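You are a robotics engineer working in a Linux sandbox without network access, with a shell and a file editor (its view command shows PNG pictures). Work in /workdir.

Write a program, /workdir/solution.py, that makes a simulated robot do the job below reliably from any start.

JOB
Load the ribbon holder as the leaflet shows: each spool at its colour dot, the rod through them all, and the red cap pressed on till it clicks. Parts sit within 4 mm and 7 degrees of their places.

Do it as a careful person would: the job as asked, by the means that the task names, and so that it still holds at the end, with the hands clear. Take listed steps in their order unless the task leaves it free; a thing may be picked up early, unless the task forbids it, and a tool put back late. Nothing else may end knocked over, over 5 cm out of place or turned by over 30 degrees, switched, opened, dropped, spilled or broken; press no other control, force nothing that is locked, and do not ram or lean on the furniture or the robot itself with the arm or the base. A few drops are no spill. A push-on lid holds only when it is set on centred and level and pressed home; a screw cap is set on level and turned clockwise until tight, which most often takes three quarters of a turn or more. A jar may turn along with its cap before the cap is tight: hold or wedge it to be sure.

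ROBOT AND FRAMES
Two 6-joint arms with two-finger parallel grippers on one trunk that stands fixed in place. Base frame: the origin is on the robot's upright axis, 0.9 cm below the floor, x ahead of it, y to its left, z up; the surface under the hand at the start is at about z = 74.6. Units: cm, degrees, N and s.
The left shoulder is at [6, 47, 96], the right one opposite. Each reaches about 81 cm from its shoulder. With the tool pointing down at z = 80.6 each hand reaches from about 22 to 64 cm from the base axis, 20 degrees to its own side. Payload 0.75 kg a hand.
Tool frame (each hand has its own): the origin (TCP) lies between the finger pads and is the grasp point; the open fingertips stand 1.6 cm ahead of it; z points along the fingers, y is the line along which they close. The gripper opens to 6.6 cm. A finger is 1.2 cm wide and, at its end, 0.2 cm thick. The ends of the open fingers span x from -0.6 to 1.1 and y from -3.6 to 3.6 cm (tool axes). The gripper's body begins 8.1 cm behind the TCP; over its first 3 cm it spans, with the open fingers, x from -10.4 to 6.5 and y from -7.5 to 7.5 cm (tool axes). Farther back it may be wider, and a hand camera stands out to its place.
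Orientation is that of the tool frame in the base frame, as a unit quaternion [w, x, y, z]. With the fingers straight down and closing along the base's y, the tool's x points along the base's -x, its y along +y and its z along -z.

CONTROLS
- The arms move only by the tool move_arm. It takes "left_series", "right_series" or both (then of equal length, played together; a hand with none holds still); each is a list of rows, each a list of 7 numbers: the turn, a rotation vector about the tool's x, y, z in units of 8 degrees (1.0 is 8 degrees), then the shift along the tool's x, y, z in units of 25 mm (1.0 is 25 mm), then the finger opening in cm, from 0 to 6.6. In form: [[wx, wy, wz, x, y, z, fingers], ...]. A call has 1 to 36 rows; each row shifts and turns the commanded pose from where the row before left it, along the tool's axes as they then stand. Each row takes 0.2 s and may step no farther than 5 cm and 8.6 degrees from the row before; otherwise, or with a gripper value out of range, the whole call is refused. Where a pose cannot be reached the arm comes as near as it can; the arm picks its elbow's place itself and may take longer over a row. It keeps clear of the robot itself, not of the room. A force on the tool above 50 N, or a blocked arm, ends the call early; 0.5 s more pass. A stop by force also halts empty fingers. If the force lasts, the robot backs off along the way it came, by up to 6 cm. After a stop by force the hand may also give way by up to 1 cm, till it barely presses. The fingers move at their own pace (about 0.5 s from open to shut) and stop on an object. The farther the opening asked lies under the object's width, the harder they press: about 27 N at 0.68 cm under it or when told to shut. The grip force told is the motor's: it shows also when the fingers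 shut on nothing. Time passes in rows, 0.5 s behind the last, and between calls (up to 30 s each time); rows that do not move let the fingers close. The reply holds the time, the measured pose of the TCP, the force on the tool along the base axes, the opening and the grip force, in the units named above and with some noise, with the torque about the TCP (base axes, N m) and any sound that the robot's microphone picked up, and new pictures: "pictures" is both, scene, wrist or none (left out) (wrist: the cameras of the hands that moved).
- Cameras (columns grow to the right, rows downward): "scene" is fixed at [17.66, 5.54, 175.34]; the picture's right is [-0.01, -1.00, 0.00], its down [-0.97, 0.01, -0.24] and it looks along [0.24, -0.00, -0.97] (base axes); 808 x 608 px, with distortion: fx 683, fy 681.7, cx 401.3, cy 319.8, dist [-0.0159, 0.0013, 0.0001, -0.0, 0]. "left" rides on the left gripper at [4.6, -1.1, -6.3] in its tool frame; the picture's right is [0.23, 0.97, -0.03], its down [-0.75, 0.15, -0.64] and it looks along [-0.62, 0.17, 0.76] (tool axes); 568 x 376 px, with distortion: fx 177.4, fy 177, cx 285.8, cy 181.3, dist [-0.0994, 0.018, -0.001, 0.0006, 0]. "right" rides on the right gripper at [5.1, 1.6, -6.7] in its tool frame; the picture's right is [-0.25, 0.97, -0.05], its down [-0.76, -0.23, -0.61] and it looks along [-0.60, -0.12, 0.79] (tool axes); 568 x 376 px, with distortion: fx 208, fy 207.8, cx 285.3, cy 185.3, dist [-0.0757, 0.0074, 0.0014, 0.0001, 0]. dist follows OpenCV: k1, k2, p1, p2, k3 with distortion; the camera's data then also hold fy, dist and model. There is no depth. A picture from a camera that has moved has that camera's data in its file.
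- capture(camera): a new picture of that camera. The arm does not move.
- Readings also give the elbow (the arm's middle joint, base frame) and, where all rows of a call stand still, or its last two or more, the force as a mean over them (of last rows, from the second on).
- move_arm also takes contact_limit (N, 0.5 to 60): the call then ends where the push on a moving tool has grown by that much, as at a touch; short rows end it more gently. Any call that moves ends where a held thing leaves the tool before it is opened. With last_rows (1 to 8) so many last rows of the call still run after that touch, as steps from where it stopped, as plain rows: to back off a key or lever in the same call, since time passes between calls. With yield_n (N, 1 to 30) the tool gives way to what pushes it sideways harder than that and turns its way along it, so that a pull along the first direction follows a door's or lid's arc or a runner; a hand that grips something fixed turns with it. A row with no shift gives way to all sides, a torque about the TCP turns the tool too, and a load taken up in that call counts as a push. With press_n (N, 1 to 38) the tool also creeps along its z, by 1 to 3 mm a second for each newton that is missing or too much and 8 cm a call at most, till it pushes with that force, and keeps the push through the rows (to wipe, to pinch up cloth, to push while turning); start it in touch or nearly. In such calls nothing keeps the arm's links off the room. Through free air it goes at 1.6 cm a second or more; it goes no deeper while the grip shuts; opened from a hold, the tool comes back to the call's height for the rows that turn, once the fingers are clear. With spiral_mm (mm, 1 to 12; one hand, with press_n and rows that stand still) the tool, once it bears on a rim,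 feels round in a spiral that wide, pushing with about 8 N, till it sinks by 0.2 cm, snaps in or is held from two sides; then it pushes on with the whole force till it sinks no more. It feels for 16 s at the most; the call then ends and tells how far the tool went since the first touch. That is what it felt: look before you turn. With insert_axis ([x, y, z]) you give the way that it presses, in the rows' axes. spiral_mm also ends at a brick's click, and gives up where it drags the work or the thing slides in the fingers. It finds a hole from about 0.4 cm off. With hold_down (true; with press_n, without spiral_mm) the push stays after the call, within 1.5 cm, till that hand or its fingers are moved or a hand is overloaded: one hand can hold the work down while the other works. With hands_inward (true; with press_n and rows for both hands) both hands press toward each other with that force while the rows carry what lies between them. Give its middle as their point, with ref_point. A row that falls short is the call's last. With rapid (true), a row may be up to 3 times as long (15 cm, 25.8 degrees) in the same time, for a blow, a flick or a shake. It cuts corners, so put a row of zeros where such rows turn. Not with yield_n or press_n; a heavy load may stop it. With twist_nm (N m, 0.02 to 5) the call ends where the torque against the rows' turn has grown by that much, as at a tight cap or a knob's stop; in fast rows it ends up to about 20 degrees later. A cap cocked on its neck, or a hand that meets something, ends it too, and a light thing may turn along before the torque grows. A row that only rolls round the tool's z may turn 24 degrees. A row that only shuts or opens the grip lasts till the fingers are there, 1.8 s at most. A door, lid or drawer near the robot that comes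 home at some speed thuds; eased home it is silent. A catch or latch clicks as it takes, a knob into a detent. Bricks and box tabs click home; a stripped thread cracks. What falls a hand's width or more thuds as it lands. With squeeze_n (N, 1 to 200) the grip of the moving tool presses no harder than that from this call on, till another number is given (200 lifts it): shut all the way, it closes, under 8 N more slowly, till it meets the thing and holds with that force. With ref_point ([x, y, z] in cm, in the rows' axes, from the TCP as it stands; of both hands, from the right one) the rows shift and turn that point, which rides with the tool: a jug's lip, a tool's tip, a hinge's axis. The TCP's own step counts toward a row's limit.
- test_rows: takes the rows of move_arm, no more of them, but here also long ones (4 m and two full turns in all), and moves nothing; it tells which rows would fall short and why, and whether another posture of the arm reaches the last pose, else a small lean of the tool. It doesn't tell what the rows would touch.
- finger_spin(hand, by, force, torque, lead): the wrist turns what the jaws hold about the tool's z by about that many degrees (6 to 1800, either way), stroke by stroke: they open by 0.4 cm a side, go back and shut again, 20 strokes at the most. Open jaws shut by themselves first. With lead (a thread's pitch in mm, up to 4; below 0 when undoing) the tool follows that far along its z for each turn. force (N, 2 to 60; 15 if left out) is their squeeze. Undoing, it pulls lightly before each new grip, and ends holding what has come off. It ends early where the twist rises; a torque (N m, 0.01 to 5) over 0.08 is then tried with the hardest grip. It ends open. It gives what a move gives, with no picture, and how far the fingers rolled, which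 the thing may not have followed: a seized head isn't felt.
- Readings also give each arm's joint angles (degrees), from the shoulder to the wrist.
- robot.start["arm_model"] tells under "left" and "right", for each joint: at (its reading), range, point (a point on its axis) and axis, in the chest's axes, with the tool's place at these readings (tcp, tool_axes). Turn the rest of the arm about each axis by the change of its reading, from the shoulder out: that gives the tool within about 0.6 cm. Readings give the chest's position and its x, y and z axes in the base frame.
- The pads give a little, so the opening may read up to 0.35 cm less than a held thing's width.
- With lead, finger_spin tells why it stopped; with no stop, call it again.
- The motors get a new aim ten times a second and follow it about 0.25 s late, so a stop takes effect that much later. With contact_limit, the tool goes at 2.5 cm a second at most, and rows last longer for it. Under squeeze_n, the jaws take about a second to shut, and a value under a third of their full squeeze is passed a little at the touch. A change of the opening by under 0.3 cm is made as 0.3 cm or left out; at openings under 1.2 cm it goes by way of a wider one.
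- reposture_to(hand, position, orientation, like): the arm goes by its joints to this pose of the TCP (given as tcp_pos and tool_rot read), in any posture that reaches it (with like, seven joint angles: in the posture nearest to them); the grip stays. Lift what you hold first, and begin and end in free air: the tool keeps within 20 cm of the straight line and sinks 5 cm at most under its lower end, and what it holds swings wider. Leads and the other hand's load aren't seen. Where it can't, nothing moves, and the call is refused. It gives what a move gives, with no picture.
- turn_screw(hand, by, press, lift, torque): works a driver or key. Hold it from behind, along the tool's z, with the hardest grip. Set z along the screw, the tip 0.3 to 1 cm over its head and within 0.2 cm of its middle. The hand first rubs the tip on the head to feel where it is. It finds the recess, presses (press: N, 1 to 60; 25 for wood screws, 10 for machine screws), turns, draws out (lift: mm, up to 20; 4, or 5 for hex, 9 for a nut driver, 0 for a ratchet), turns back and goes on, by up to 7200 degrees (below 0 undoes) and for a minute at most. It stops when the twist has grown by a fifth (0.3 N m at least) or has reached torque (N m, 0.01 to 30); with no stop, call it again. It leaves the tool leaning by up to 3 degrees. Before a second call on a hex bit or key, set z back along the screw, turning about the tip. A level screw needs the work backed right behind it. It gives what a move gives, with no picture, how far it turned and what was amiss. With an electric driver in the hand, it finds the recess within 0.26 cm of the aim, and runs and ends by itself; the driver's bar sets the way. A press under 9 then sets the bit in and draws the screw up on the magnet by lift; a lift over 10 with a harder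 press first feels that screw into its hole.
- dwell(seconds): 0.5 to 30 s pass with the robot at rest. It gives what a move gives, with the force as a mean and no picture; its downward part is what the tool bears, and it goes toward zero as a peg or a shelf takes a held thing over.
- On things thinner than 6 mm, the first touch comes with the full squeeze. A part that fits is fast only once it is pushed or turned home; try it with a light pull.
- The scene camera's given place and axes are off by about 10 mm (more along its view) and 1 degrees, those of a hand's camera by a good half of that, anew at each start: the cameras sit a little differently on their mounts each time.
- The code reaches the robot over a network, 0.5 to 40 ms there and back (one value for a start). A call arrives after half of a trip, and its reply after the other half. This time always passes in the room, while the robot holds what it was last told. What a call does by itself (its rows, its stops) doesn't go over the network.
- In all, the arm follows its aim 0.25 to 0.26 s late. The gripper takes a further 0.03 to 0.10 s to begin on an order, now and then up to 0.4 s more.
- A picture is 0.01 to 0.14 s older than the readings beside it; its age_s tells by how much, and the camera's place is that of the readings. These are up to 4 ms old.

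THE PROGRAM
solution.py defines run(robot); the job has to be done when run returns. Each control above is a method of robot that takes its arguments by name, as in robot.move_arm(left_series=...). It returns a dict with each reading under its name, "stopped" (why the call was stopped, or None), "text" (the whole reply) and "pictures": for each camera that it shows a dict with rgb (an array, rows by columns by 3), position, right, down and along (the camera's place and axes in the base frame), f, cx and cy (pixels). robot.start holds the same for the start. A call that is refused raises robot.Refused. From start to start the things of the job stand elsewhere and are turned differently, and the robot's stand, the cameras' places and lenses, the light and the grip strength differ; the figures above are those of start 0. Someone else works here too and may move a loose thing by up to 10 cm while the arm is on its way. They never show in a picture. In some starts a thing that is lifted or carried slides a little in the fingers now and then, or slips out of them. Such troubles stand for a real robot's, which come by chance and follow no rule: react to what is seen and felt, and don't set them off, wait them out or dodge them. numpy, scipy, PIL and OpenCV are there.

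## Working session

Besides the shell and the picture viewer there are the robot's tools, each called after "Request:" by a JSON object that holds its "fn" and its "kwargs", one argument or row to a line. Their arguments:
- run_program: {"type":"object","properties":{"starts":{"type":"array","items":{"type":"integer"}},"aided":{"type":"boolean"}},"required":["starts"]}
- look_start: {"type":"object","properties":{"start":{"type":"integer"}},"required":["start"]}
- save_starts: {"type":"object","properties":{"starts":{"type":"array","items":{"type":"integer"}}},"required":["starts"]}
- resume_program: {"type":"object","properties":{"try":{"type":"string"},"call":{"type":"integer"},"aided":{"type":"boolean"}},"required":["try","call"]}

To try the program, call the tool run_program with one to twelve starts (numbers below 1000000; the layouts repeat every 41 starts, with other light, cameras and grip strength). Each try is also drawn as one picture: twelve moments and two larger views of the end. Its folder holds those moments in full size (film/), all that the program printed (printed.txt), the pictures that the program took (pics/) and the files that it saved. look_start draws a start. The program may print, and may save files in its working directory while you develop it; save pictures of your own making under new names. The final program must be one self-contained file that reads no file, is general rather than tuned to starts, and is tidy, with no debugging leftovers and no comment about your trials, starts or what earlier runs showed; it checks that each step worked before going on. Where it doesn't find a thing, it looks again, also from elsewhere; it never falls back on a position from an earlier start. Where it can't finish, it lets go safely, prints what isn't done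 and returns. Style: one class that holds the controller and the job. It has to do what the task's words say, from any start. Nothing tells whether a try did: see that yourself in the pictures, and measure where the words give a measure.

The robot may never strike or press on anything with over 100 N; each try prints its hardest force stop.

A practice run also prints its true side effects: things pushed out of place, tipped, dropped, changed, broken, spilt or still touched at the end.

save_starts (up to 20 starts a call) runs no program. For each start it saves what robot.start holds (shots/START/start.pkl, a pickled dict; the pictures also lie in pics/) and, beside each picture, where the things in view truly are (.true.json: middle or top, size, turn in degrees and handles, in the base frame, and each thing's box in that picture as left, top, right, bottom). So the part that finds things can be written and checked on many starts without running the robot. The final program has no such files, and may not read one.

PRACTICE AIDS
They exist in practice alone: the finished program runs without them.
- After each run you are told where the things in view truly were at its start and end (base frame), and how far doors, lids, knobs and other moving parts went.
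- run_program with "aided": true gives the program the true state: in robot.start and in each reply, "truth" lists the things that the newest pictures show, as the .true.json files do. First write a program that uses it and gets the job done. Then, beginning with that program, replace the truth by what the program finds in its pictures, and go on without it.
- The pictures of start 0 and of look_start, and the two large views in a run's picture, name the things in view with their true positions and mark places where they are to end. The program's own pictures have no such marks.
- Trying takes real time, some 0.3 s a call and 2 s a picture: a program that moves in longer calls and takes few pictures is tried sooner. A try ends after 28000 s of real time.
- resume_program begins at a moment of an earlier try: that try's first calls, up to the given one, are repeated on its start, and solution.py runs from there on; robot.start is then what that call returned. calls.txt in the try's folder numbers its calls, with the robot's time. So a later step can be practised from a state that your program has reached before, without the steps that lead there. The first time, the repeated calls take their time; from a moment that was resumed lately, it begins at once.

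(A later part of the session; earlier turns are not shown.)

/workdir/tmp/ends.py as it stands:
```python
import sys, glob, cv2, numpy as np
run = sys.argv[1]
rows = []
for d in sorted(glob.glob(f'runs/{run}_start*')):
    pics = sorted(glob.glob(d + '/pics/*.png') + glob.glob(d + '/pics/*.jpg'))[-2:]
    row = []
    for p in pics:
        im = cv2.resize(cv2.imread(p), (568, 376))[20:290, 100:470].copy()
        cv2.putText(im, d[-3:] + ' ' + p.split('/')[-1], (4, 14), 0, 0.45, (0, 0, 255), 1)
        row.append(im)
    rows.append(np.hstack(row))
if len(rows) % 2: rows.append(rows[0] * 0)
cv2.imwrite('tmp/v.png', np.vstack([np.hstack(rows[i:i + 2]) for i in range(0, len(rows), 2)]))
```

```bash
cd /workdir && sed -n 1010,1260p solution.py
```

```text
        choices = []
        for half_turn in (np.eye(4), turn(180 * Z)):
            votes = np.zeros((len(HUES), 5))
            for view in views:
                points = carry(view.holder @ half_turn, spots * self.scale)
                seen = in_sight(view, points + 0.1 * Z, placed(self.shapes[HOLDER], view.holder))
                votes += [(likeness(view, paint, project(view, points)) * seen).sum(1) for paint in range(len(HUES))]
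            votes = np.log(votes / votes.sum(0) + 1e-6)
            choices += [(votes[order, range(5)].sum(), order, half_turn) for order in permutations(COLOURS)]
        return max(choices, key=lambda choice: choice[0])[1:]

    def set_scale(self, scale):
        self.scale = scale
        forms = {HOLDER: holder_shape(self.order), ROD: ROD_SHAPE, CAP: CAP_SHAPE, **{c: spool_shape(c) for c in COLOURS}}
        self.shapes = {name: scaled(form, scale) for name, form in forms.items()}

    def circle_holder(self):
        """Views of the holder from many sides, by both hands, that agree on where it stands."""
        self.park(*SIDE)
        overview = self.overview()
        views = [self.first_sight()]
        self.find_board([overview, *views])
        stations = [(27, 90, -35, 0), (21, 130, -45, 0), (19, 90, -50, 0), (20, 80, -20, 12), (21, 30, -25, 0), (23, -20, 5, 0), (24, -60, 20, 0)]
        for hand, (reach, heading, lean, roll) in [*product(('right', 'left'), stations), ('right', (22, 90, -35, 0))]:
            view = self.look_at(hand, self.middle(HOLDER) + 2 * Z, reach, heading * SIDE[hand], lean, roll * SIDE[hand])
            if view and self.rough_holder(view, self.poses[HOLDER]):
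                views.append(view)
                self.adjust(views)
        places = np.array([view.holder[:2, 3] for view in views])
        agree = length(places - np.median(places, 0)) < 0.8
        views = list(compress(views, agree))
        if any(sum(view.hand == hand for view in views) < 5 for hand in SIDE) or views[-1].hand != 'right':
            raise RuntimeError('the views of the holder disagree')
        self.find_board([overview, *views])
        return views

    def find_parts(self, views):
        """Notes where the loose parts lie.  Those that lie on their rests tell the board's place better than its edges do."""
        for name in (ROD, CAP, *COLOURS):
            found = any(self.see(view, name) for view in views)
            if name == ROD or not found:  # views of the holder may miss an end of the rod
                found = self.attempt(self.find, name)
            if found and name in RESTING:
                miss = (self.middle(name) - carry(self.board, RESTING[name] * self.scale)) * [1, 1, 0]
                if length(miss) < 4.5:
                    self.set_board(shift(miss) @ self.board)

    def survey(self):
        """Calibrates both arms on the holder, reads its dots and finds the other parts."""
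        for hand in SIDE:
            self.find_camera(hand)
        self.set_scale(np.ones(3))
        views = self.circle_holder()
        self.set_scale(np.array([np.median([view.stretch for view in views]), 1, 1]))
        self.order, half_turn = self.read_dots(views)
        self.set_scale(self.scale)
        self.poses[HOLDER] = self.poses[HOLDER] @ half_turn
        for view in views:
            view.holder = fit([view], self.shapes[HOLDER], view.holder @ half_turn, np.repeat([3, 2], 3), reaches=(3, 2)).pose
        self.set_scale(self.scale * self.adjust(views))
        self.find_parts(views[::-2])

    # ------------------------------------------------------------ picking up and putting down

    def holds(self, name, pose, hands, grips):
        """For each hand and grip that can hold a part at a pose: a rating, and the tool's pose at the best turn round the part."""
        if name != HOLDER:
            pose = aimed(pose[:3, 3], pose[:3, 0], Z if abs(pose[2, 0]) < 0.95 else X)
        solids, found = self.solids(name), {}
        for hand, (index, way), spin in product(hands, enumerate(grips), range(0, 1 if name == HOLDER else 360, 10)):
            hold = pose @ turn(spin * X) @ way.pose
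            if angle(hold[:3, 2], -Z) > 52 or abs(hold[2, 1]) > 0.52:
                continue
            path = [hold @ shift(-back * Z) for back in (0, 3, 6)]
            ease = min(leeway(hand, step) for step in [*path, shift(8 * Z) @ hold])
            if ease > -1:
                room = min(self.room(hand, step, solids, min(way.width + 1.6, OPEN)) for step in path)
                rating = min(ease / 8, room + 0.3, 1) + min(ease, 30) / 60 + min(room, 2) / 4 - 4 * abs(hold[2, 1]) - 1 - hold[2, 2]
                rating -= sum(length(step_between(snag, hold) / np.repeat([35, 2.5], 3)) < 1 for snag in self.snags) / 2
                if room > -0.3 and rating > found.get((hand, index), [-np.inf])[0]:
                    found[hand, index] = rating, hold
        return found

    def pick(self, hand, name, way, hold):
        """Takes a part by a grip, at about the given pose of the tool, looking twice on the way."""
        arm, width = self.arms[hand], way.width * self.scale[1]
        self.poses[name], narrow = hold @ inverse(way.pose), min(width + 1.6, OPEN)
        arm.opening = OPEN if self.room(hand, hold @ shift(-3 * Z), self.solids(name)) > 0.4 else narrow
        self.travel(hand, hold @ shift(-6 * Z))
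        hold = self.confirm(hand, name, 1.5) @ way.pose
        self.slide(hand, hold @ shift(-4.5 * Z))
        self.settle(hand, hold @ shift(-3 * Z), -1.5 * hold[:3, 2], 0.15)
        hold = self.confirm(hand, name, 0.4) @ way.pose
        arm.opening = narrow
        self.snags.append(hold)  # a hold that fails stays on this list, and others are preferred to it
        for back in (1.5, 0):
            self.slide(hand, hold @ shift(-back * Z), 0.5)
            self.check_free(hand, 0.9)
        self.open_to(hand, max(width - 1.2, 0), 0.4)
        if not width - 0.5 < self.width(hand) < width + 0.3:
            raise RuntimeError(f'the fingers did not get the {title(name)}')
        self.snags.pop()
        miss = step_between(self.pose(hand), hold) * BETWEEN_PADS
        arm.load, arm.grip, arm.source = name, stepped(np.eye(4), miss) @ inverse(way.pose), hold

    def release(self, hand):
        """Opens the fingers and draws them back."""
        arm = self.arms[hand]
        if arm.load is not None:
            self.poses[arm.load] = self.pose(hand) @ arm.grip
        arm.load = arm.source = None
        self.open_to(hand, min(self.width(hand) + 1.6, OPEN), 0.31)
        self.slide(hand, shift(3 * Z) @ arm.aim @ shift(-2 * Z))

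    def put_down(self, hand, hold):
        self.slide(hand, shift(3 * Z) @ self.arms[hand].aim)
        self.travel(hand, shift(2 * Z) @ hold)
        self.slide(hand, shift(-0.25 * Z) @ hold, 0.4)
        self.relax(hand)
        self.release(hand)

    def in_way(self, name, pose):
        """The other parts that lie too near for a part to be laid at a pose."""
        points = carry(pose, self.shapes[name].edges[::3, :3])
        return [other for other in self.poses if other != name and length(self.middle(other) - self.middle(name, pose)) < 20
                and distance(placed(self.shapes[other], self.poses[other]), points).min() < 1.6]

    def places(self, name, headings):
        """Poses in which a part can lie on the board, clear of the rests of rod and cap; the nearest first."""
        poses, (off_rests, off_edges) = [], {HOLDER: (0.9, 1), ROD: (4.5, 5.5), CAP: (4.5, 5.5)}.get(name, (2.5, 1))
        for place, heading in product(grid((24, 12, 0), 1.25), headings):
            pose = shift(carry(self.board, place)) @ turn(heading * Z) @ LYING[name]
            points = carry(inverse(self.board) @ pose, self.shapes[name].edges[::5, :3])
            if abs(points[:, 1]).max() < 16 - off_edges and distance(RESTS.solids, points).min() > off_rests:
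                poses.append(pose)
        return sorted(poses, key=lambda pose: length(self.middle(name, pose) - self.middle(name)))

    def relocate(self, name, goals, worth, grips=None):
        """Moves a part to the first of some poses that is free, well in reach and of good worth, or else to the best."""
        grips, best, move = grips or MOVING_GRIPS[name], -1, None
        here = self.holds(name, self.poses[name], SIDE, grips)
        allowance = max(0, 1.11 - best_rating(here))
        for goal in goals:
            if best >= 1.1 or not here:
                break
            value = -1 if self.in_way(name, goal) else worth(goal)
            there = self.holds(name, goal, SIDE, grips) if value > best else {}
            for key in sorted(here.keys() & there.keys()):
                rating = min(value, here[key][0] + allowance, there[key][0])
                if rating > best:
                    best, move = rating, (*key, here[key][1], there[key][1])
        if move is None:
            raise RuntimeError(f'the {title(name)} is out of reach')
        hand, index, start, end = move
        self.pick(hand, name, grips[index], start)
        self.put_down(hand, end)

    def lay_ready(self, name, hands, grips, moving_grips=None):
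        """Lays a part where one of the hands can take it by one of the grips; the cap may roll a little from there."""
        def worth(pose):
            return min(best_rating(self.holds(name, shift(roll * X) @ pose, hands, grips)) for roll in ((-2, 2) if name == CAP else [0]))

        self.relocate(name, self.places(name, [-90]), worth, moving_grips)
        self.find(name)

    def fetch(self, name, hands, grips):
        """Takes a part that has been found by one of the grips, in one of the hands.  Gives the hand."""
        if best_rating(self.holds(name, self.poses[name], hands, grips)) < 0:
            self.lay_ready(name, hands, grips)
        holds = self.holds(name, self.poses[name], hands, grips)
        if not holds:
            raise RuntimeError(f'the {title(name)} cannot be gripped')
        hand, index = max(holds, key=lambda key: holds[key][0])
        self.pick(hand, name, grips[index], holds[hand, index][1])
        return hand

    # ------------------------------------------------------------ the holder

    def on_holder(self, x, z=HOLE_Z):
        return self.poses[HOLDER] @ shift(np.array([x, 0, z]) * self.scale)

    def seat(self, name):
        """Where a part belongs."""
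        if name in COLOURS:
            return self.on_holder((self.order.index(name) - 2) * PITCH, SEAT_Z)
        return self.on_holder({ROD: -KNOB_HALF, CAP: ROD_HOME - CAP_DEPTH + CAP_HALF}[name] - WALL_OUT)

    def on_axis(self, name):
        """The pose in line with the holder's holes that is nearest to a part's."""
        return self.seat(name) @ shift(step_between(self.seat(name), self.poses[name])[3] * X)

    def threaded(self, name):
        """Tells whether this is the rod with its tip in the holder, or the cap on the rod."""
        if name not in THREADED:
            return False
        step = step_between(self.seat(name), self.whereabouts()[name])
        return abs(step[3]) < abs(THREADED[name]) * self.scale[0] and length(step[4:]) < 1.2

    def at_home(self, name):
        return self.threaded(name) and abs(step_between(self.seat(name), self.poses[name])[3]) < 0.9

    def at_seat(self, hand, along, across=0, up=0):
        """The hand's pose that has its load this far from its seat."""
        return self.seat(self.arms[hand].load) @ shift((along, across, up)) @ inverse(self.arms[hand].grip)

    def work_rating(self, holder):
        """How well the hands can work along the holder's axis at this pose: 0 is barely, and over 1 each reaches every slot."""
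        stations = [('left', -27, KNOB_GRIP), ('left', -18, KNOB_GRIP), ('left', -7, KNOB_GRIP), ('right', 7, CAP_GRIP),
                    ('right', 13, CAP_GRIP), *((hand, slot * PITCH * SIDE[hand], SPOOL_GRIPS[hand]) for slot in (0, 2) for hand in SIDE)]
        poses = [(hand, holder @ shift((x, 0, HOLE_Z)) @ way.pose) for hand, x, way in stations]
        ratings = [min(leeway(hand, pose) / 12, self.clearance(hand, pose, TRUNK + self.leaflet) / 3, 1) for hand, pose in poses]
        return min(ratings[:-2]) + min(ratings[-2:]) / 2

    def set_holder(self):
        """Moves the holder toward where both hands can work on it, with the knob's end to the left.  Tells whether it had to."""
        now, grips = self.work_rating(self.poses[HOLDER]), MOVING_GRIPS[HOLDER]
        if now > 1.15:
            return False
        goal = max(self.places(HOLDER, [-90]), key=lambda pose: self.work_rating(pose) - 0.3 * len(self.in_way(HOLDER, pose)))
        if now > self.work_rating(goal) - 0.3:
            return False
        for name in self.in_way(HOLDER, goal):
            self.find(name)
            self.relocate(name, self.places(name, [-90]), lambda pose: length(self.middle(name, pose) - goal[:3, 3]) - 13)
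        last = self.holds(HOLDER, goal, SIDE, grips)
        if best_rating(self.holds(HOLDER, self.poses[HOLDER], SIDE, grips), last) > 0.5:
            self.relocate(HOLDER, [goal], lambda pose: np.inf)
        else:
            self.relocate(HOLDER, self.places(HOLDER, range(-180, 180, 30))[:1500],
                          lambda pose: max(best_rating(self.holds(HOLDER, pose, SIDE, grips), last), -angle(pose[:3, 0], -Y) / 200))
        return True

    # ------------------------------------------------------------ the spools

    def seat_rolls(self, colour):
        """The hands that reach a spool's seat, each with the least turn round the holder's axis that it needs."""
        return {hand: roll for hand, roll in product(SIDE, (16, 8, 0))
                if leeway(hand, self.seat(colour) @ turn(roll * X) @ SPOOL_GRIPS[hand].pose) > 2}

    def gauge(self, hand):
        """Measures, beside the holder, how a spool lies in a hand.  Gives the hand's lean that stands it upright.

        The middle of the rim under the camera is left out: it looks like the ring.
        """
        self.travel(hand, self.at_seat(hand, 0, -9, 7))
        arm, view = self.arms[hand], self.look(hand)
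        spool, guess = self.shapes[arm.load], self.pose(hand) @ arm.grip
        unclear = (spool.edges[:, 0] * SIDE[hand] < 0) & (abs(spool.edges[:, 1]) < 1.8) & (spool.edges[:, -1] == OUTLINE)
        form = SimpleNamespace(edges=spool.edges[~unclear], solids=spool.solids)
        shifts = grid((0.9, 0, 0.9), 0.06) @ self.pose(hand)[:3, :3].T
        starts = [search(view, form, guess @ turn(tilt * Y), shifts, gap=1.5)[0] for tilt in (0, -5, 5, -10, 10, -16, 16)]
```

```bash
cd /workdir && sed -n 1260,1500p solution.py
```

```text
        starts = [search(view, form, guess @ turn(tilt * Y), shifts, gap=1.5)[0] for tilt in (0, -5, 5, -10, 10, -16, 16)]
        fits = [fit([view], form, start, np.array([0.01, 3, 2, 0.5, 0.1, 0.5]), reaches=(4, 3, 2)) for start in starts]
        found = max(fits, key=lambda found: found.count - 4 * np.sqrt(abs(step_between(guess, found.pose)[1])))
        lean = abs(angle(found.pose[:3, 0], self.pose(hand)[:3, 2]) - 90)
        if found.share < 0.5 or lean > MOST_LEAN:
            raise RuntimeError(f'the {title(arm.load)} lies askew in the hand')
        arm.grip = inverse(self.pose(hand)) @ found.pose
        return lean

    def lower_spool(self, hand, start, end):
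        """Lowers a spool between two offsets (along, up) from its seat.  Tells whether it got down."""
        self.confirm(hand, HOLDER, 0.6)
        top, bottom = (self.at_seat(hand, along, 0, up) for along, up in (start, end))
        self.settle(hand, top, unit((top - bottom)[:3, 3]), [0.07, 0.25, 0.3])
        self.slide(hand, bottom, 0.3, onward=True)
        return self.pose(hand)[2, 3] - bottom[2, 3] < 0.75

    def try_slot(self, hand, nudge):
        """Brings the held spool down into its slot, nudged away from the hand's side.  Tells whether it is in.

        An end spool is drawn against its wall.  The others are aimed a little short, as the wrist gives way forward at a touch.
        """
        slot = self.order.index(self.arms[hand].load)
        inward = {0: 1, 4: -1}.get(slot, 0)
        above = below = -0.12 * SIDE[hand]
        if inward:
            above, below = inward * (0.15 if self.order[slot + inward] in self.fitted else 0.5), -0.6 * inward
        stops = np.array([(above, 5.8), (above, 3.7), (0.8 * above, 2.7) if inward else (above, 1.7), (below, 0.1)]) + (nudge * SIDE[hand], 0)
        self.travel(hand, self.at_seat(hand, stops[0, 0], 0, 6.5))
        down = self.lower_spool(hand, *stops[:2]) and self.lower_spool(hand, *stops[2:])
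        self.relax(hand)
        return down

    def seat_spool(self, colour):
        rolls = self.seat_rolls(colour)
        self.find(colour)
        hand = self.fetch(colour, rolls, list(SPOOL_GRIPS.values()))
        arm = self.arms[hand]
        arm.grip = aimed(arm.grip[:3, 3], arm.grip[:3, 0] * np.sign(arm.grip[2, 0]) * SIDE[hand], X - Z) @ turn(-rolls[hand] * X)
        lean, nudges = self.gauge(hand), [0, -0.18, 0.12, -0.36, 0.3]
        while nudges:
            nudge = nudges.pop(0)
            if self.try_slot(hand, nudge):
                self.fitted.add(colour)
                self.release(hand)
                return
            before, lean = lean, self.gauge(hand)
            if lean > before + 3:  # only an edge on the hand's side tips a spool
                nudges.sort(key=lambda other: other < nudge)
        self.fitted.clear()
        raise RuntimeError(f'the {title(colour)} does not go into its slot')

    # ------------------------------------------------------------ the rod and the cap

    def ahead(self, hand):
        """How far along the holder's axis a hand's load is from its seat."""
        return step_between(self.seat(self.arms[hand].load), self.pose(hand) @ self.arms[hand].grip)[3]

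    def sight(self, hand, other):
        """Measures with the other hand's camera, from the side and from above, how a hand's load lies to the holder."""
        arm, side, views, holders = self.arms[hand], SIDE[hand], [], []
        for heading, lean in ((45, 30), (-90, -45)):
            view = self.look_at(other, self.on_holder(-side * (WALL_OUT + 1))[:3, 3], 19, side * heading, lean)
            if not view or not self.measure(view, HOLDER, self.poses[HOLDER]):
                raise RuntimeError('the holder is not where it was')
            views.append(view)
            holders.append(self.poses[HOLDER])
        views[0].pose = holders[1] @ inverse(holders[0]) @ views[0].pose
        found = fit(views, self.shapes[arm.load], self.pose(hand) @ arm.grip, np.array([0.01, 5, 2, 0.4, 0.3, 0.3]),
                    self.screens(arm.load), (16, 12, 8, 5, 3, 2))
        if found.share < 0.5:
            raise RuntimeError(f'the {arm.load} is not seen in the hand')
        arm.grip = inverse(self.pose(hand)) @ aimed(found.pose[:3, 3], found.pose[:3, 0])

    def line_up(self, hand, other):
        """Brings a hand's load in line with the holes, just short of the place along them where it first touches."""
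        side, contact = SIDE[hand], THREADED[self.arms[hand].load] * self.scale[0]
        self.slide(hand, shift(3 * Z) @ self.arms[hand].aim)
        self.travel(hand, self.at_seat(hand, contact - 4.5 * side))
        self.settle(hand, self.at_seat(hand, contact - 3 * side), -side * self.poses[HOLDER][:3, 0], 0.12)
        self.sight(hand, other)
        self.settle(hand, self.at_seat(hand, contact - 0.8 * side), -side * self.poses[HOLDER][:3, 0], [0.2, 0.07, 0.07], 5)

    def back_holder(self):
        """Sets the right hand's fingers behind the holder, to both sides of where the rod comes out."""
        backstop = self.on_holder(WALL_OUT + 0.1, 2.7) @ tool(0 * X, 0, -35) @ shift((-0.9, 0, -FINGERTIP))
        self.arms['right'].opening = 3
        self.travel('right', shift(2 * self.poses[HOLDER][:3, 0]) @ backstop)
        self.slide('right', backstop, 0.4)

    def push_rod(self, slant):
        """Pushes the rod, turned by a slant about its middle, as far as it goes, and a little back unless it is home.  Tells which."""
        middle = self.middle(ROD, np.eye(4))

        def hold(along):
            return self.seat(ROD) @ shift(along * X + middle) @ turn(slant) @ shift(-middle) @ inverse(self.arms['left'].grip)

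        for along in np.arange(self.ahead('left') + 0.7, 2, 1):
            self.slide('left', hold(along), 0.35)
            if along - self.ahead('left') > 1.2:
                break
            self.learn_lag('left', hold(self.ahead('left')), 0.7)
        self.relax('left')
        self.confirm('right', HOLDER, 1.2)
        home = self.ahead('left') > -0.8
        if not home:
            self.slide('left', hold(self.ahead('left') - 1.5), 0.35)
        return home

    def thread_rod(self):
        """Pushes the held rod home, at other slants where it sticks inside, or else draws it out again.  Tells whether it is home."""
        if not self.threaded(ROD):
            self.line_up('left', 'right')
        self.back_holder()
        for slant in (0.4 * Y, 2.2 * Y, -1.8 * Y, 2 * Z, -2 * Z, 4 * Y):
            if self.push_rod(slant):
                return True
            if not self.threaded(ROD):
                break
        self.slide('left', self.at_seat('left', -ROD_HOME - 3), 0.5)
        self.release('right')
        return False

    def insert_rod(self):
        self.find(ROD)
        self.fetch(ROD, ['left'], [KNOB_GRIP])
        if not any(self.thread_rod() for _ in range(2)):
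            self.fitted.clear()
            raise RuntimeError('the rod does not go through the spools')
        self.fitted.add(ROD)
        self.release('left')
        self.release('right')

    def press_cap(self):
        """Pushes the cap on, harder step by step, while the left hand keeps the knob in place.  Tells whether it has clicked."""
        knob = self.pose('left')
        for along in np.arange(self.ahead('right'), -8, -0.3):
            self.follow({'left': [knob], 'right': line(self.arms['right'].aim, self.at_seat('right', along), 0.16, 2)}, onward=True)
            entered = self.ahead('right') < CAP_DEPTH / 2
            if self.clicked or self.ahead('right') - along > (5 if entered else 2.5):
                break
            self.learn_lag('left', knob, most=12)
            self.learn_lag('right', self.at_seat('right', self.ahead('right')), most=12)
        self.relax(*SIDE)
        return self.clicked

    def fit_cap(self):
        self.find(CAP)
        self.clicked = self.clicked and self.at_home(CAP)
        if self.threaded(CAP):
            self.pick('right', CAP, CAP_GRIP, self.on_axis(CAP) @ CAP_GRIP.pose)
        else:
            if distance(placed(RESTS, self.board), self.middle(CAP)) < 3.5 and abs(self.poses[CAP][2, 0]) < 0.5:
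                self.lay_ready(CAP, ['right'], [CAP_GRIP], END_GRIPS)
            self.fetch(CAP, ['right'], [CAP_GRIP])
            self.line_up('right', 'left')
        sighted = self.poses[HOLDER]
        self.pick('left', ROD, KNOB_GRIP, self.on_axis(ROD) @ KNOB_GRIP.pose)
        self.poses[HOLDER] = sighted
        if not self.press_cap():
            self.slide('right', self.at_seat('right', CAP_DEPTH + 2))
            raise RuntimeError('the cap does not click')
        self.fitted.add(CAP)
        self.release('right')
        self.release('left')

    # ------------------------------------------------------------ the whole job

    def in_place(self, view, colour):
        """Tells whether a view shows a spool in its slot.  One that was last seen elsewhere has to show there clearly."""
        there, nearby = (search(view, self.shapes[colour], self.seat(colour), grid(reach, 0.1), self.screens(colour))[1]
                         for reach in ((0.2, 0.3, 0), (1.8, 0.8, 0)))
        shown = there * checks_shown(view, self.seat(colour))
        if colour in self.poses and colour not in self.fitted:
            return shown > 0.03 and there > 0.9 * nearby
        return shown > 0.02

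    def stays(self, view, name):
        """Tells whether the rod or the cap was fitted and still is, looking again if this view doesn't show it."""
        if name in self.fitted:
            if not self.measure(view, name, self.seat(name)):
                self.find(name)
            if not self.at_home(name):
                self.fitted.remove(name)
        return name in self.fitted

    def missing(self):
        """Looks at the holder.  Gives the parts that are not in their places, in the order in which they go in."""
        view = self.find(HOLDER)
        self.poses.update({name: self.seat(name) for name in self.fitted})
        if not self.stays(view, CAP) and not self.stays(view, ROD):
            self.fitted = {colour for colour in COLOURS if self.in_place(view, colour)}
        return [name for name in (*(self.order[slot] for slot in (0, 4, 2, 1, 3)), ROD, CAP) if name not in self.fitted]

    def let_go(self):
        """Opens the hands, after putting back what they still hold if the holder doesn't bear it."""
        for hand, arm in self.arms.items():
            if arm.opening < OPEN and (arm.load is None or self.threaded(arm.load) or self.width(hand) < arm.opening + 0.4):
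                self.release(hand)
        for hand, arm in self.arms.items():
            if arm.load is not None:
                self.put_down(hand, arm.source)

    def work(self):
        """Does the job from wherever it stands, looking after each step what is left to do."""
        self.let_go()
        if not self.order:
            self.survey()
        for _ in range(12):
            missing = self.missing()
            if not missing:
                return
            if missing[0] == CAP:
                self.fit_cap()
            elif missing[0] == ROD:
                self.insert_rod()
            elif self.fitted or not self.set_holder():
                self.seat_spool(missing[0])
        raise RuntimeError('the parts do not stay in their places')

    def attempt(self, action, *arguments):
        """Tells whether an action went without trouble."""
        try:
            action(*arguments)
        except (RuntimeError, self.robot.Refused) as trouble:
            print(f'Trouble: {trouble}.')
            return False
        return True

    def run(self):
        for _ in range(ATTEMPTS):
            if self.attempt(self.work):
                break
        self.attempt(self.let_go)
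        self.attempt(self.park, *SIDE)
        undone = [title(name) for name in (*COLOURS, ROD, CAP) if name not in self.fitted]
        print('Not fitted: ' + ', '.join(undone) + '.' if undone else 'The holder is loaded.')


def run(robot):
    RibbonJob(robot).run()
```

```bash
cd /workdir && rm -f tmp/v.png; python3 tmp/ends.py 035
```

```text
(no output)
```

View /workdir/tmp/v.png

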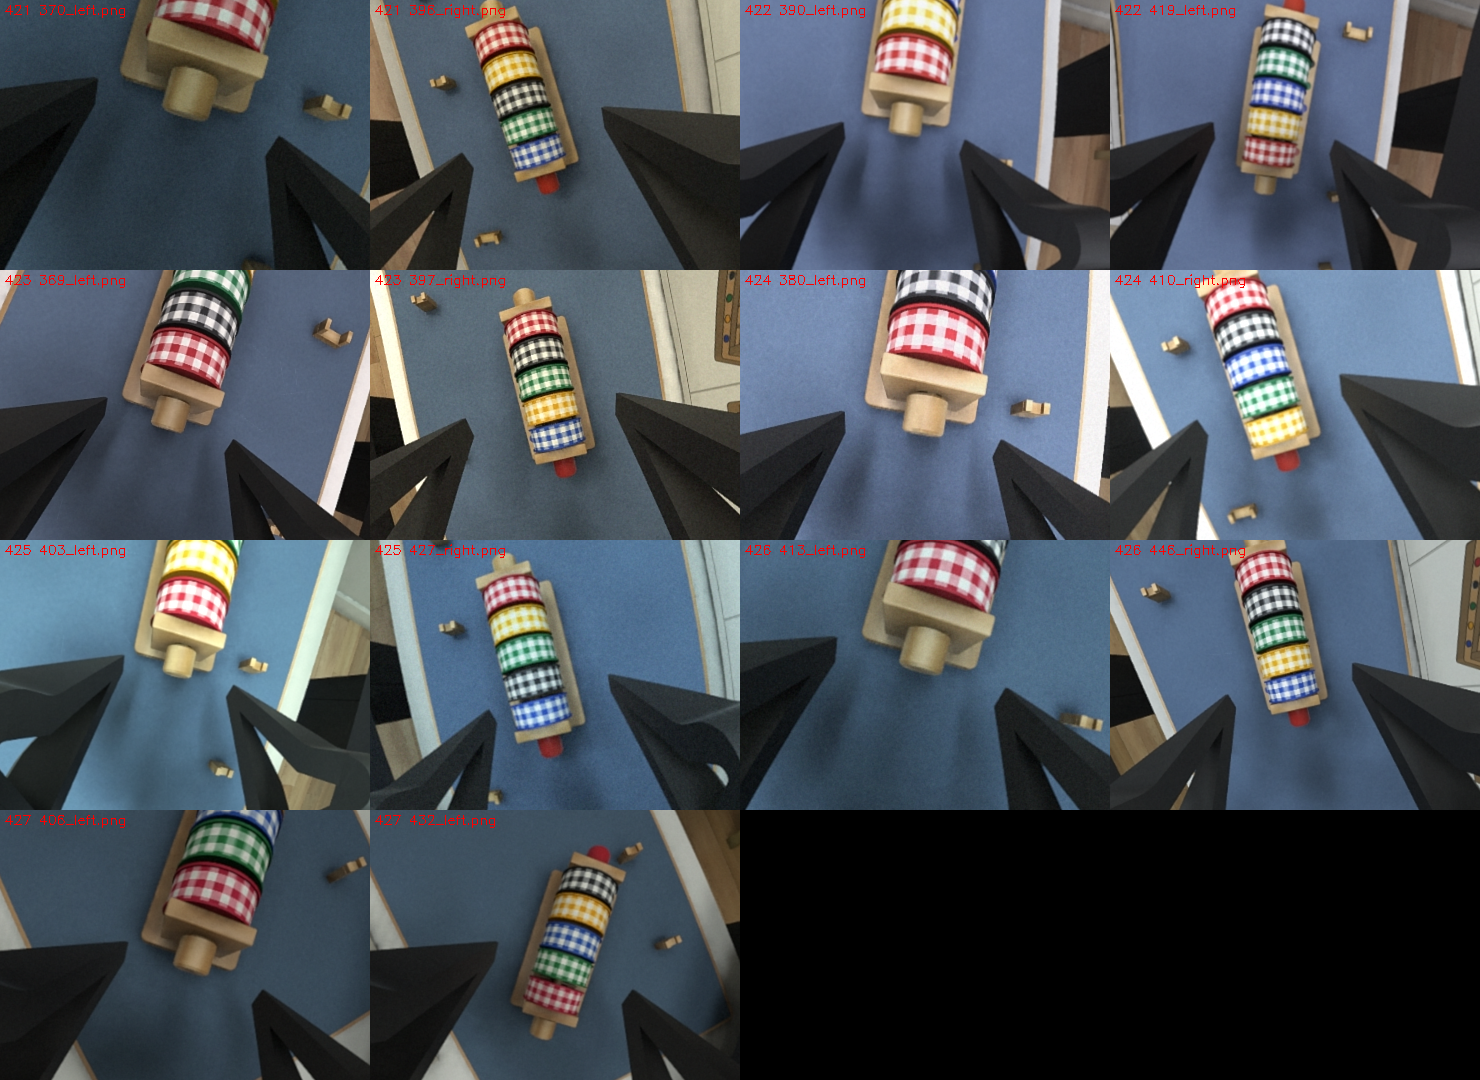

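Request:
{"fn": "run_program", "kwargs": {
  "starts": [428,429,430,431,432,433,434]
}}

```text
start 428: the program ran to its end; ended at 715 s after 339 calls; force stops 0; side effects: none; picture: runs/036_start428/film.png
truly, at the start (base frame, cm): ribbon holder middle [46.3, -8.6, 82.8], turned -165.0 degrees; red ribbon spool middle [55.1, 20.7, 81.0], turned 92.0 degrees; black ribbon spool middle [64.4, -15.5, 81.0], turned -36.0 degrees; yellow ribbon spool middle [61.7, 7.3, 81.0], turned 4.0 degrees; blue ribbon spool middle [43.9, -22.4, 81.0], turned 14.0 degrees; green ribbon spool middle [62.7, -40.7, 81.0], turned 135.0 degrees; ribbon rod middle [40.1, 7.9, 81.9], turned 6.0 degrees; rod end cap middle [42.4, -17.6, 81.5], turned 6.0 degrees; blue project board middle [51.7, -8.2, 80.6], turned -84.0 degrees
truly, at the end (base frame, cm): ribbon holder middle [47.2, -1.0, 82.8], turned -91.0 degrees; red ribbon spool middle [47.3, 4.0, 83.7], turned 179.0 degrees; black ribbon spool middle [47.3, 1.5, 83.7], turned 179.0 degrees; yellow ribbon spool middle [47.2, -1.0, 83.7], turned 179.0 degrees; blue ribbon spool middle [47.2, -3.5, 83.7], turned -1.0 degrees; green ribbon spool middle [47.2, -6.0, 83.7], turned -1.0 degrees; ribbon rod middle [47.3, -0.6, 83.7], turned -1.0 degrees; rod end cap middle [47.1, -9.2, 83.7], turned 179.0 degrees
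The holder is loaded.

start 429: the program ran to its end; ended at 829 s after 369 calls; force stops 0; side effects: none; picture: runs/036_start429/film.png
truly, at the start (base frame, cm): ribbon holder middle [44.7, -15.4, 78.3], turned 64.0 degrees; red ribbon spool middle [57.6, 17.0, 76.5], turned 133.0 degrees; green ribbon spool middle [57.2, -4.3, 76.5], turned -90.0 degrees; yellow ribbon spool middle [50.3, -31.4, 76.5], turned 44.0 degrees; black ribbon spool middle [28.1, -28.9, 76.4], turned 178.0 degrees; blue ribbon spool middle [46.2, -38.4, 76.5], turned 25.0 degrees; ribbon rod middle [38.0, 6.2, 77.5], turned 174.0 degrees; rod end cap middle [35.1, -18.4, 77.0], turned 174.0 degrees; blue project board middle [46.0, -11.4, 76.2], turned -96.0 degrees; leaflet middle [73.8, -17.5, 88.2], turned -97.0 degrees
truly, at the end (base frame, cm): ribbon holder middle [45.1, -2.2, 78.3], turned -90.0 degrees; red ribbon spool middle [45.1, 2.6, 79.3], turned 180.0 degrees; green ribbon spool middle [45.1, 0.2, 79.3], turned 180.0 degrees; yellow ribbon spool middle [45.1, -2.2, 79.3], turned 0.0 degrees; black ribbon spool middle [45.1, -4.7, 79.3], turned 0.0 degrees; blue ribbon spool middle [45.1, -7.1, 79.3], turned 180.0 degrees; ribbon rod middle [45.1, -1.8, 79.3], turned 0.0 degrees; rod end cap middle [45.1, -10.1, 79.3], turned 180.0 degrees; blue project board middle [46.1, -11.4, 76.2], turned -96.0 degrees
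The holder is loaded.

start 430: the program ran to its end; ended at 800 s after 373 calls; force stops 0; side effects: none; picture: runs/036_start430/film.png
truly, at the start (base frame, cm): ribbon holder middle [48.7, -4.6, 81.7], turned 1.0 degrees; red ribbon spool middle [33.0, -14.7, 79.7], turned -45.0 degrees; green ribbon spool middle [52.0, -27.0, 79.7], turned -149.0 degrees; blue ribbon spool middle [34.6, -26.2, 79.7], turned -82.0 degrees; yellow ribbon spool middle [57.0, 16.0, 79.7], turned -113.0 degrees; black ribbon spool middle [55.2, 30.3, 79.7], turned -12.0 degrees; ribbon rod middle [36.4, 21.3, 80.8], turned 174.0 degrees; rod end cap middle [33.3, -4.1, 80.4], turned -6.0 degrees; blue project board middle [45.1, 3.1, 79.5], turned -96.0 degrees
truly, at the end (base frame, cm): ribbon holder middle [46.6, -3.4, 81.7], turned -90.0 degrees; red ribbon spool middle [46.7, 1.6, 82.7], turned 180.0 degrees; green ribbon spool middle [46.6, -0.9, 82.7], turned 180.0 degrees; blue ribbon spool middle [46.6, -3.4, 82.7], turned 180.0 degrees; yellow ribbon spool middle [46.6, -5.8, 82.7], turned 0.0 degrees; ribbon rod middle [46.6, -3.1, 82.8], turned 0.0 degrees
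The holder is loaded.

start 431: the program ran to its end; ended at 769 s after 352 calls; force stops 0; side effects: none; picture: runs/036_start431/film.png
truly, at the start (base frame, cm): ribbon holder middle [41.1, 3.2, 77.8], turned -143.0 degrees; red ribbon spool middle [47.4, -21.0, 76.0], turned 124.0 degrees; black ribbon spool middle [49.1, 12.4, 76.0], turned -102.0 degrees; green ribbon spool middle [47.7, 31.9, 76.0], turned 147.0 degrees; blue ribbon spool middle [42.9, -34.5, 76.0], turned 12.0 degrees; yellow ribbon spool middle [36.7, -16.3, 76.0], turned -29.0 degrees; ribbon rod middle [29.1, 15.6, 77.0], turned -3.0 degrees; rod end cap middle [27.4, -10.4, 76.5], turned -3.0 degrees; blue project board middle [38.3, -2.4, 75.7], turned -93.0 degrees; leaflet middle [67.6, -8.0, 87.6], turned -95.0 degrees
truly, at the end (base frame, cm): ribbon holder middle [41.7, 3.9, 77.8], turned -91.0 degrees; red ribbon spool middle [41.8, 9.0, 78.8], turned 179.0 degrees; black ribbon spool middle [41.7, 6.4, 78.8], turned -1.0 degrees; green ribbon spool middle [41.7, 3.9, 78.8], turned -1.0 degrees; blue ribbon spool middle [41.6, 1.3, 78.8], turned -1.0 degrees; yellow ribbon spool middle [41.6, -1.2, 78.8], turned 179.0 degrees; ribbon rod middle [41.7, 4.2, 78.8], turned -1.0 degrees; rod end cap middle [41.5, -4.5, 78.8], turned 179.0 degrees
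The holder is loaded.

start 432: the program ran to its end; ended at 788 s after 359 calls; force stops 0; side effects: none; picture: runs/036_start432/film.png
truly, at the start (base frame, cm): ribbon holder middle [46.4, -6.0, 75.4], turned -87.0 degrees; red ribbon spool middle [40.8, -32.6, 73.4], turned -168.0 degrees; blue ribbon spool middle [51.6, 27.1, 73.4], turned 57.0 degrees; green ribbon spool middle [59.7, -24.9, 73.4], turned -58.0 degrees; black ribbon spool middle [35.7, -16.0, 73.4], turned -171.0 degrees; yellow ribbon spool middle [54.8, 12.9, 73.4], turned 137.0 degrees; ribbon rod middle [36.9, 16.8, 74.5], turned -1.0 degrees; rod end cap middle [36.0, -8.4, 74.0], turned -1.0 degrees; blue project board middle [47.0, -0.3, 73.1], turned -91.0 degrees
truly, at the end (base frame, cm): ribbon holder middle [43.3, -1.4, 75.4], turned -90.0 degrees; red ribbon spool middle [43.3, 3.5, 76.4], turned 180.0 degrees; blue ribbon spool middle [43.3, 1.1, 76.4], turned 180.0 degrees; green ribbon spool middle [43.3, -1.5, 76.4], turned 180.0 degrees; black ribbon spool middle [43.3, -3.9, 76.4], turned 0.0 degrees; yellow ribbon spool middle [43.3, -6.3, 76.4], turned 0.0 degrees; ribbon rod middle [43.3, -1.1, 76.4], turned 0.0 degrees; rod end cap middle [43.3, -9.5, 76.4], turned 180.0 degrees
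Trouble: the green spool is not where it was.
The holder is loaded.

start 433: the program ran to its end; ended at 811 s after 372 calls; force stops 0; side effects: none; picture: runs/036_start433/film.png
truly, at the start (base frame, cm): ribbon holder middle [50.5, 0.1, 76.8], turned -102.0 degrees; red ribbon spool middle [54.9, -18.2, 74.8], turned 32.0 degrees; yellow ribbon spool middle [39.4, -22.6, 74.8], turned -14.0 degrees; black ribbon spool middle [53.2, -36.1, 74.8], turned -166.0 degrees; blue ribbon spool middle [52.8, 15.4, 74.8], turned -127.0 degrees; green ribbon spool middle [51.6, 22.0, 74.8], turned 161.0 degrees; ribbon rod middle [37.2, 11.3, 75.9], turned -178.0 degrees; rod end cap middle [37.6, -13.2, 75.4], turned 2.0 degrees; blue project board middle [47.8, -4.8, 74.6], turned -88.0 degrees; leaflet middle [75.5, -2.8, 86.5], turned -90.0 degrees
truly, at the end (base frame, cm): ribbon holder middle [44.8, -1.0, 76.8], turned -92.0 degrees; red ribbon spool middle [44.9, 3.8, 77.7], turned -2.0 degrees; yellow ribbon spool middle [44.8, 1.5, 77.7], turned -2.0 degrees; black ribbon spool middle [44.8, -1.0, 77.7], turned -2.0 degrees; blue ribbon spool middle [44.7, -3.4, 77.7], turned -2.0 degrees; green ribbon spool middle [44.6, -5.7, 77.7], turned -2.0 degrees; ribbon rod middle [44.8, -0.7, 77.7], turned -2.0 degrees; rod end cap middle [44.5, -8.8, 77.7], turned -2.0 degrees
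The holder is loaded.

start 434: the program ran to its end; ended at 798 s after 362 calls; force stops 0; side effects: none; picture: runs/036_start434/film.png
truly, at the start (base frame, cm): ribbon holder middle [34.6, 5.4, 72.6], turned -115.0 degrees; red ribbon spool middle [42.9, 18.5, 70.6], turned -53.0 degrees; blue ribbon spool middle [28.4, -15.6, 70.6], turned 56.0 degrees; green ribbon spool middle [29.4, -23.1, 70.6], turned 169.0 degrees; black ribbon spool middle [38.0, 32.8, 70.6], turned -158.0 degrees; yellow ribbon spool middle [35.9, -18.3, 70.6], turned -93.0 degrees; ribbon rod middle [24.3, 21.4, 71.7], turned -1.0 degrees; rod end cap middle [23.6, -3.0, 71.2], turned -1.0 degrees; blue project board middle [34.2, 4.9, 70.4], turned -91.0 degrees; leaflet middle [61.9, 5.0, 82.3], turned -89.0 degrees
truly, at the end (base frame, cm): ribbon holder middle [37.0, 2.8, 72.6], turned -90.0 degrees; red ribbon spool middle [37.0, 7.5, 73.5], turned 180.0 degrees; blue ribbon spool middle [37.0, 5.1, 73.5], turned 180.0 degrees; green ribbon spool middle [36.9, 2.8, 73.5], turned 0.0 degrees; black ribbon spool middle [36.9, 0.4, 73.5], turned 180.0 degrees; yellow ribbon spool middle [36.9, -2.0, 73.5], turned 0.0 degrees; ribbon rod middle [37.0, 3.0, 73.5], turned 0.0 degrees; rod end cap middle [36.9, -5.2, 73.5], turned -1.0 degrees
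The holder is loaded.
```

```bash
cd /workdir && cat tmp/up.py; for s in 417 420; do echo $s; grep -v -E "^[0-9]+ [0-9.]+ s (move_arm|capture)$" runs/034_start$s/calls.txt | head; ls runs/034_start$s/pics | grep png | tr '\n' ' ' | sed 's/_left.png/L/g; s/_right.png/R/g; s/_scene.png/S/g'; echo; done
```

```text
import sys,glob,cv2,numpy as np
# up.py run cols width n...   (pictures of an unaided run)
c=int(sys.argv[2]);w=int(sys.argv[3]);I=[]
fs=sorted(glob.glob('runs/%s/pics/*.png'%sys.argv[1].replace('_','_start')))
for a in sys.argv[4:]:
    lo,hi=(list(map(int,a.split('-')))*2)[:2]
    for f in fs:
        n=f.split('/')[-1]
        if lo<=int(n[:3])<=hi:
            im=cv2.resize(cv2.imread(f),(w,w*376//568),interpolation=cv2.INTER_AREA);cv2.putText(im,n[:-4],(4,14),0,.45,(0,0,255));I.append(im)
I+=[I[0]*0]*(-len(I)%c);cv2.imwrite('tmp/v.png',np.vstack([np.hstack(I[i:i+c]) for i in range(0,len(I),c)]))
417
000L 000R 000S 001L 002R 005S 007R 010R 015R 019R 023R 025R 028R 030R 035L 037L 040L 042L 045L 048L 051L 055R 059L 063R 066R 069R 080R 083R 087R 102R 105L 108L 111L 117L 119L 124L 134R 136R 138R 143R 148R 151R 154R 163R 165R 167R 172R 177R 179R 185R 192R 196L 198L 201L 207L 209L 213L 222R 224R 226R 230R 236R 238R 243R 253R 256L 258L 263L 276L 278L 281L 289R 292R 316R 324R 326R 331L 334L 337R 339R 342R 346R 357R 361L 363L 367R 369R 371R 377R 387L 389L 394L 399L 424R 
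420
000L 000R 000S 001L 002R 005S 007R 010R 012R 015R 018R 020R 023R 025R 030L 035L 040L 045L 050L 053L 055L 059R 062R 065R 067R 071L 076L 090R 093R 108R 111R 115R 127R 130R 132R 136R 142R 144R 150R 160R 162R 164R 170R 175R 177R 181R 189R 192R 194R 198R 204R 206R 211R 217R 220R 224R 233R 236S 238L 240L 245L 251L 253L 258L 269R 272L 276R 281R 286R 288R 294R 302R 304R 308L 313L 326L 328L 332L 342R 344R 366R 375R 382R 384R 388L 391L 395R 397R 399R 404R 415R 418L 421L 424R 426R 428R 432R 443L 445L 451L 456L 486R 
```

```bash
cd /workdir && rm -f tmp/v.png; python3 tmp/ends.py 036; cp tmp/v.png tmp/v1.png; python3 tmp/up.py 034_417 6 250 55-111 ; cp tmp/v.png tmp/a.png; python3 tmp/up.py 034_420 6 250 76-132; python3 -c "
import cv2,numpy as np
cv2.imwrite('tmp/v2.png',np.vstack([cv2.imread('tmp/a.png'),cv2.imread('tmp/v.png')]))"
```

```text
(no output)
```

View /workdir/tmp/v1.png

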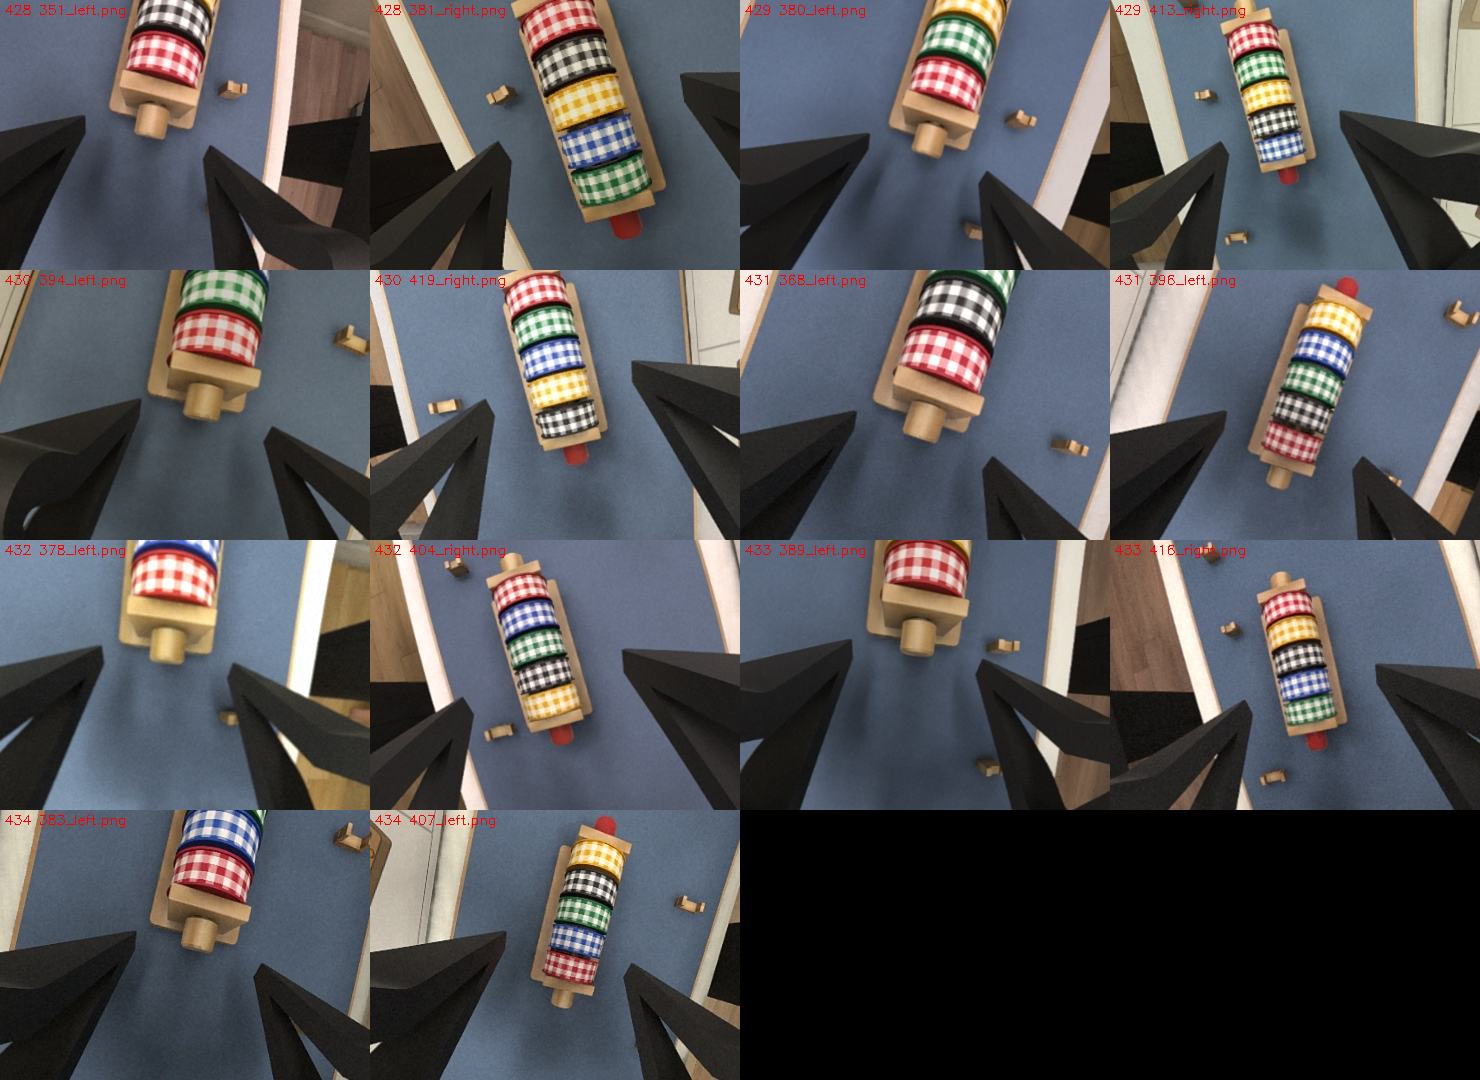

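View /workdir/tmp/v2.png

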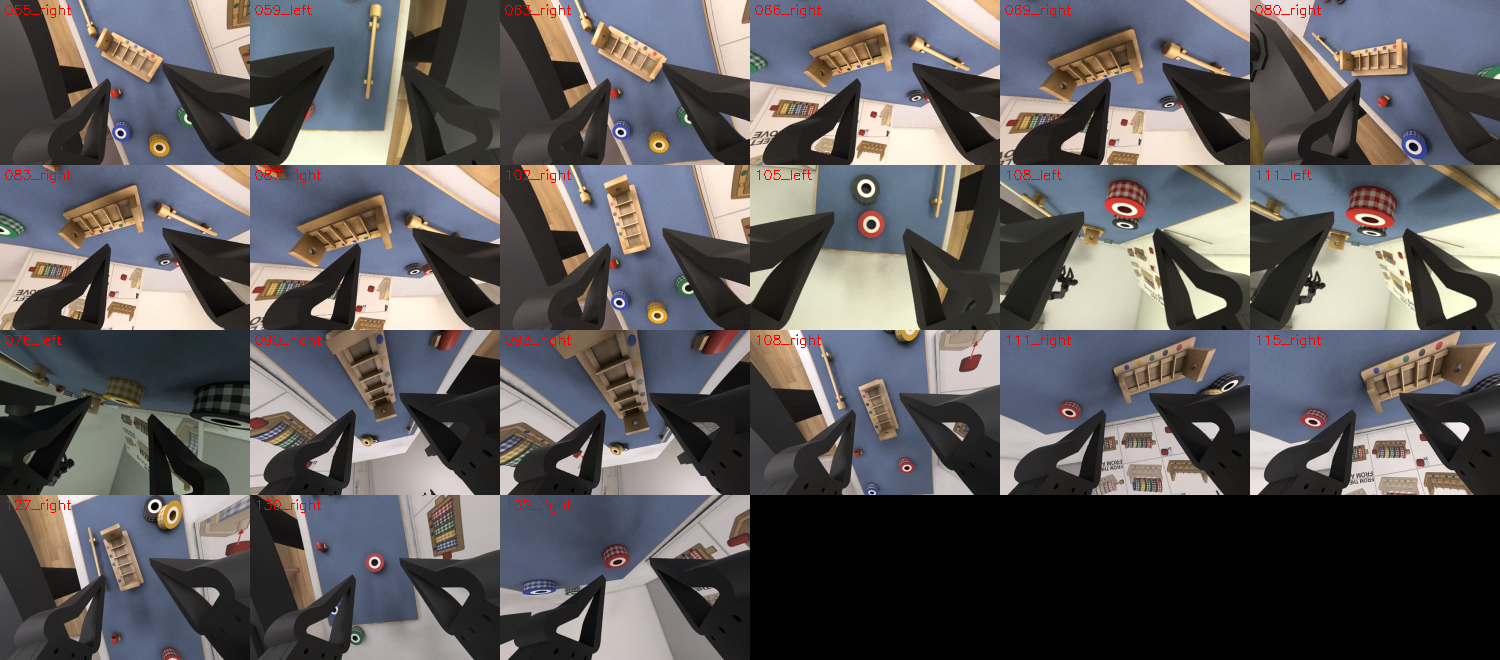

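Request:
{"fn": "save_starts", "kwargs": {
  "starts": [420]
}}

```text
shots/420: start.pkl, pics/000_scene.true.json, pics/000_right.true.json, pics/000_left.true.json
```

```bash
cd /workdir && cat tmp/ur.py; rm -f tmp/v.png; python3 tmp/up.py 034_420 4 380 50-76 108 217-253
```

```text
"""Replays the survey of an unaided run from its pictures."""
import sys;sys.path.insert(0,'/workdir/dev')
from dbg import *
import glob
def pic(f):
    p=json.load(open(f[:-3]+'json'));p['rgb']=cv2.imread(f)[...,::-1].copy();return p
def load(run,ref):
    run,ref=run.replace('_','_start'),ref.replace('_','_start')
    st=start(ref) if ref.isdigit() else pickle.load(open(f'runs/{ref}/log.pkl','rb'))[0][2]
    M={h:inverse(campose(st['pictures'][h]))@readpose(st,h) for h in SIDE}
    fs=sorted(glob.glob(f'runs/{run}/pics/*.png'));st=dict(st,pictures={f.split('_')[-1][:-4]:pic(f) for f in fs[:3]})
    J=RibbonJob(SimpleNamespace(start=st,Refused=KeyError));J.fs=fs;J.k=3;R={h:readpose(st,h) for h in SIDE};J.reading=lambda h:R[h].copy()
    def nxt(c):
        f=fs[J.k];J.k+=1;assert f.endswith(c+'.png'),(f,c);p=pic(f)
        if c in SIDE: R[c]=campose(p)@M[c]
        return p
    J.picture=nxt;J.robot.capture=lambda camera:{'pictures':{'scene':nxt('scene')}}
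    def follow(paths,onward=False):
        for h,p in paths.items(): R[h]=J.arms[h].aim=p[-1]
    J.follow=follow
    def at(n):
        J.k=next(i for i,f in enumerate(fs) if int(f.split('/')[-1][:3])==n);return J.look(fs[J.k].split('_')[-1][:-4])
    J.at=at;J.find=lambda n:None;J.attempt=lambda *a:False;J.survey();return J
```

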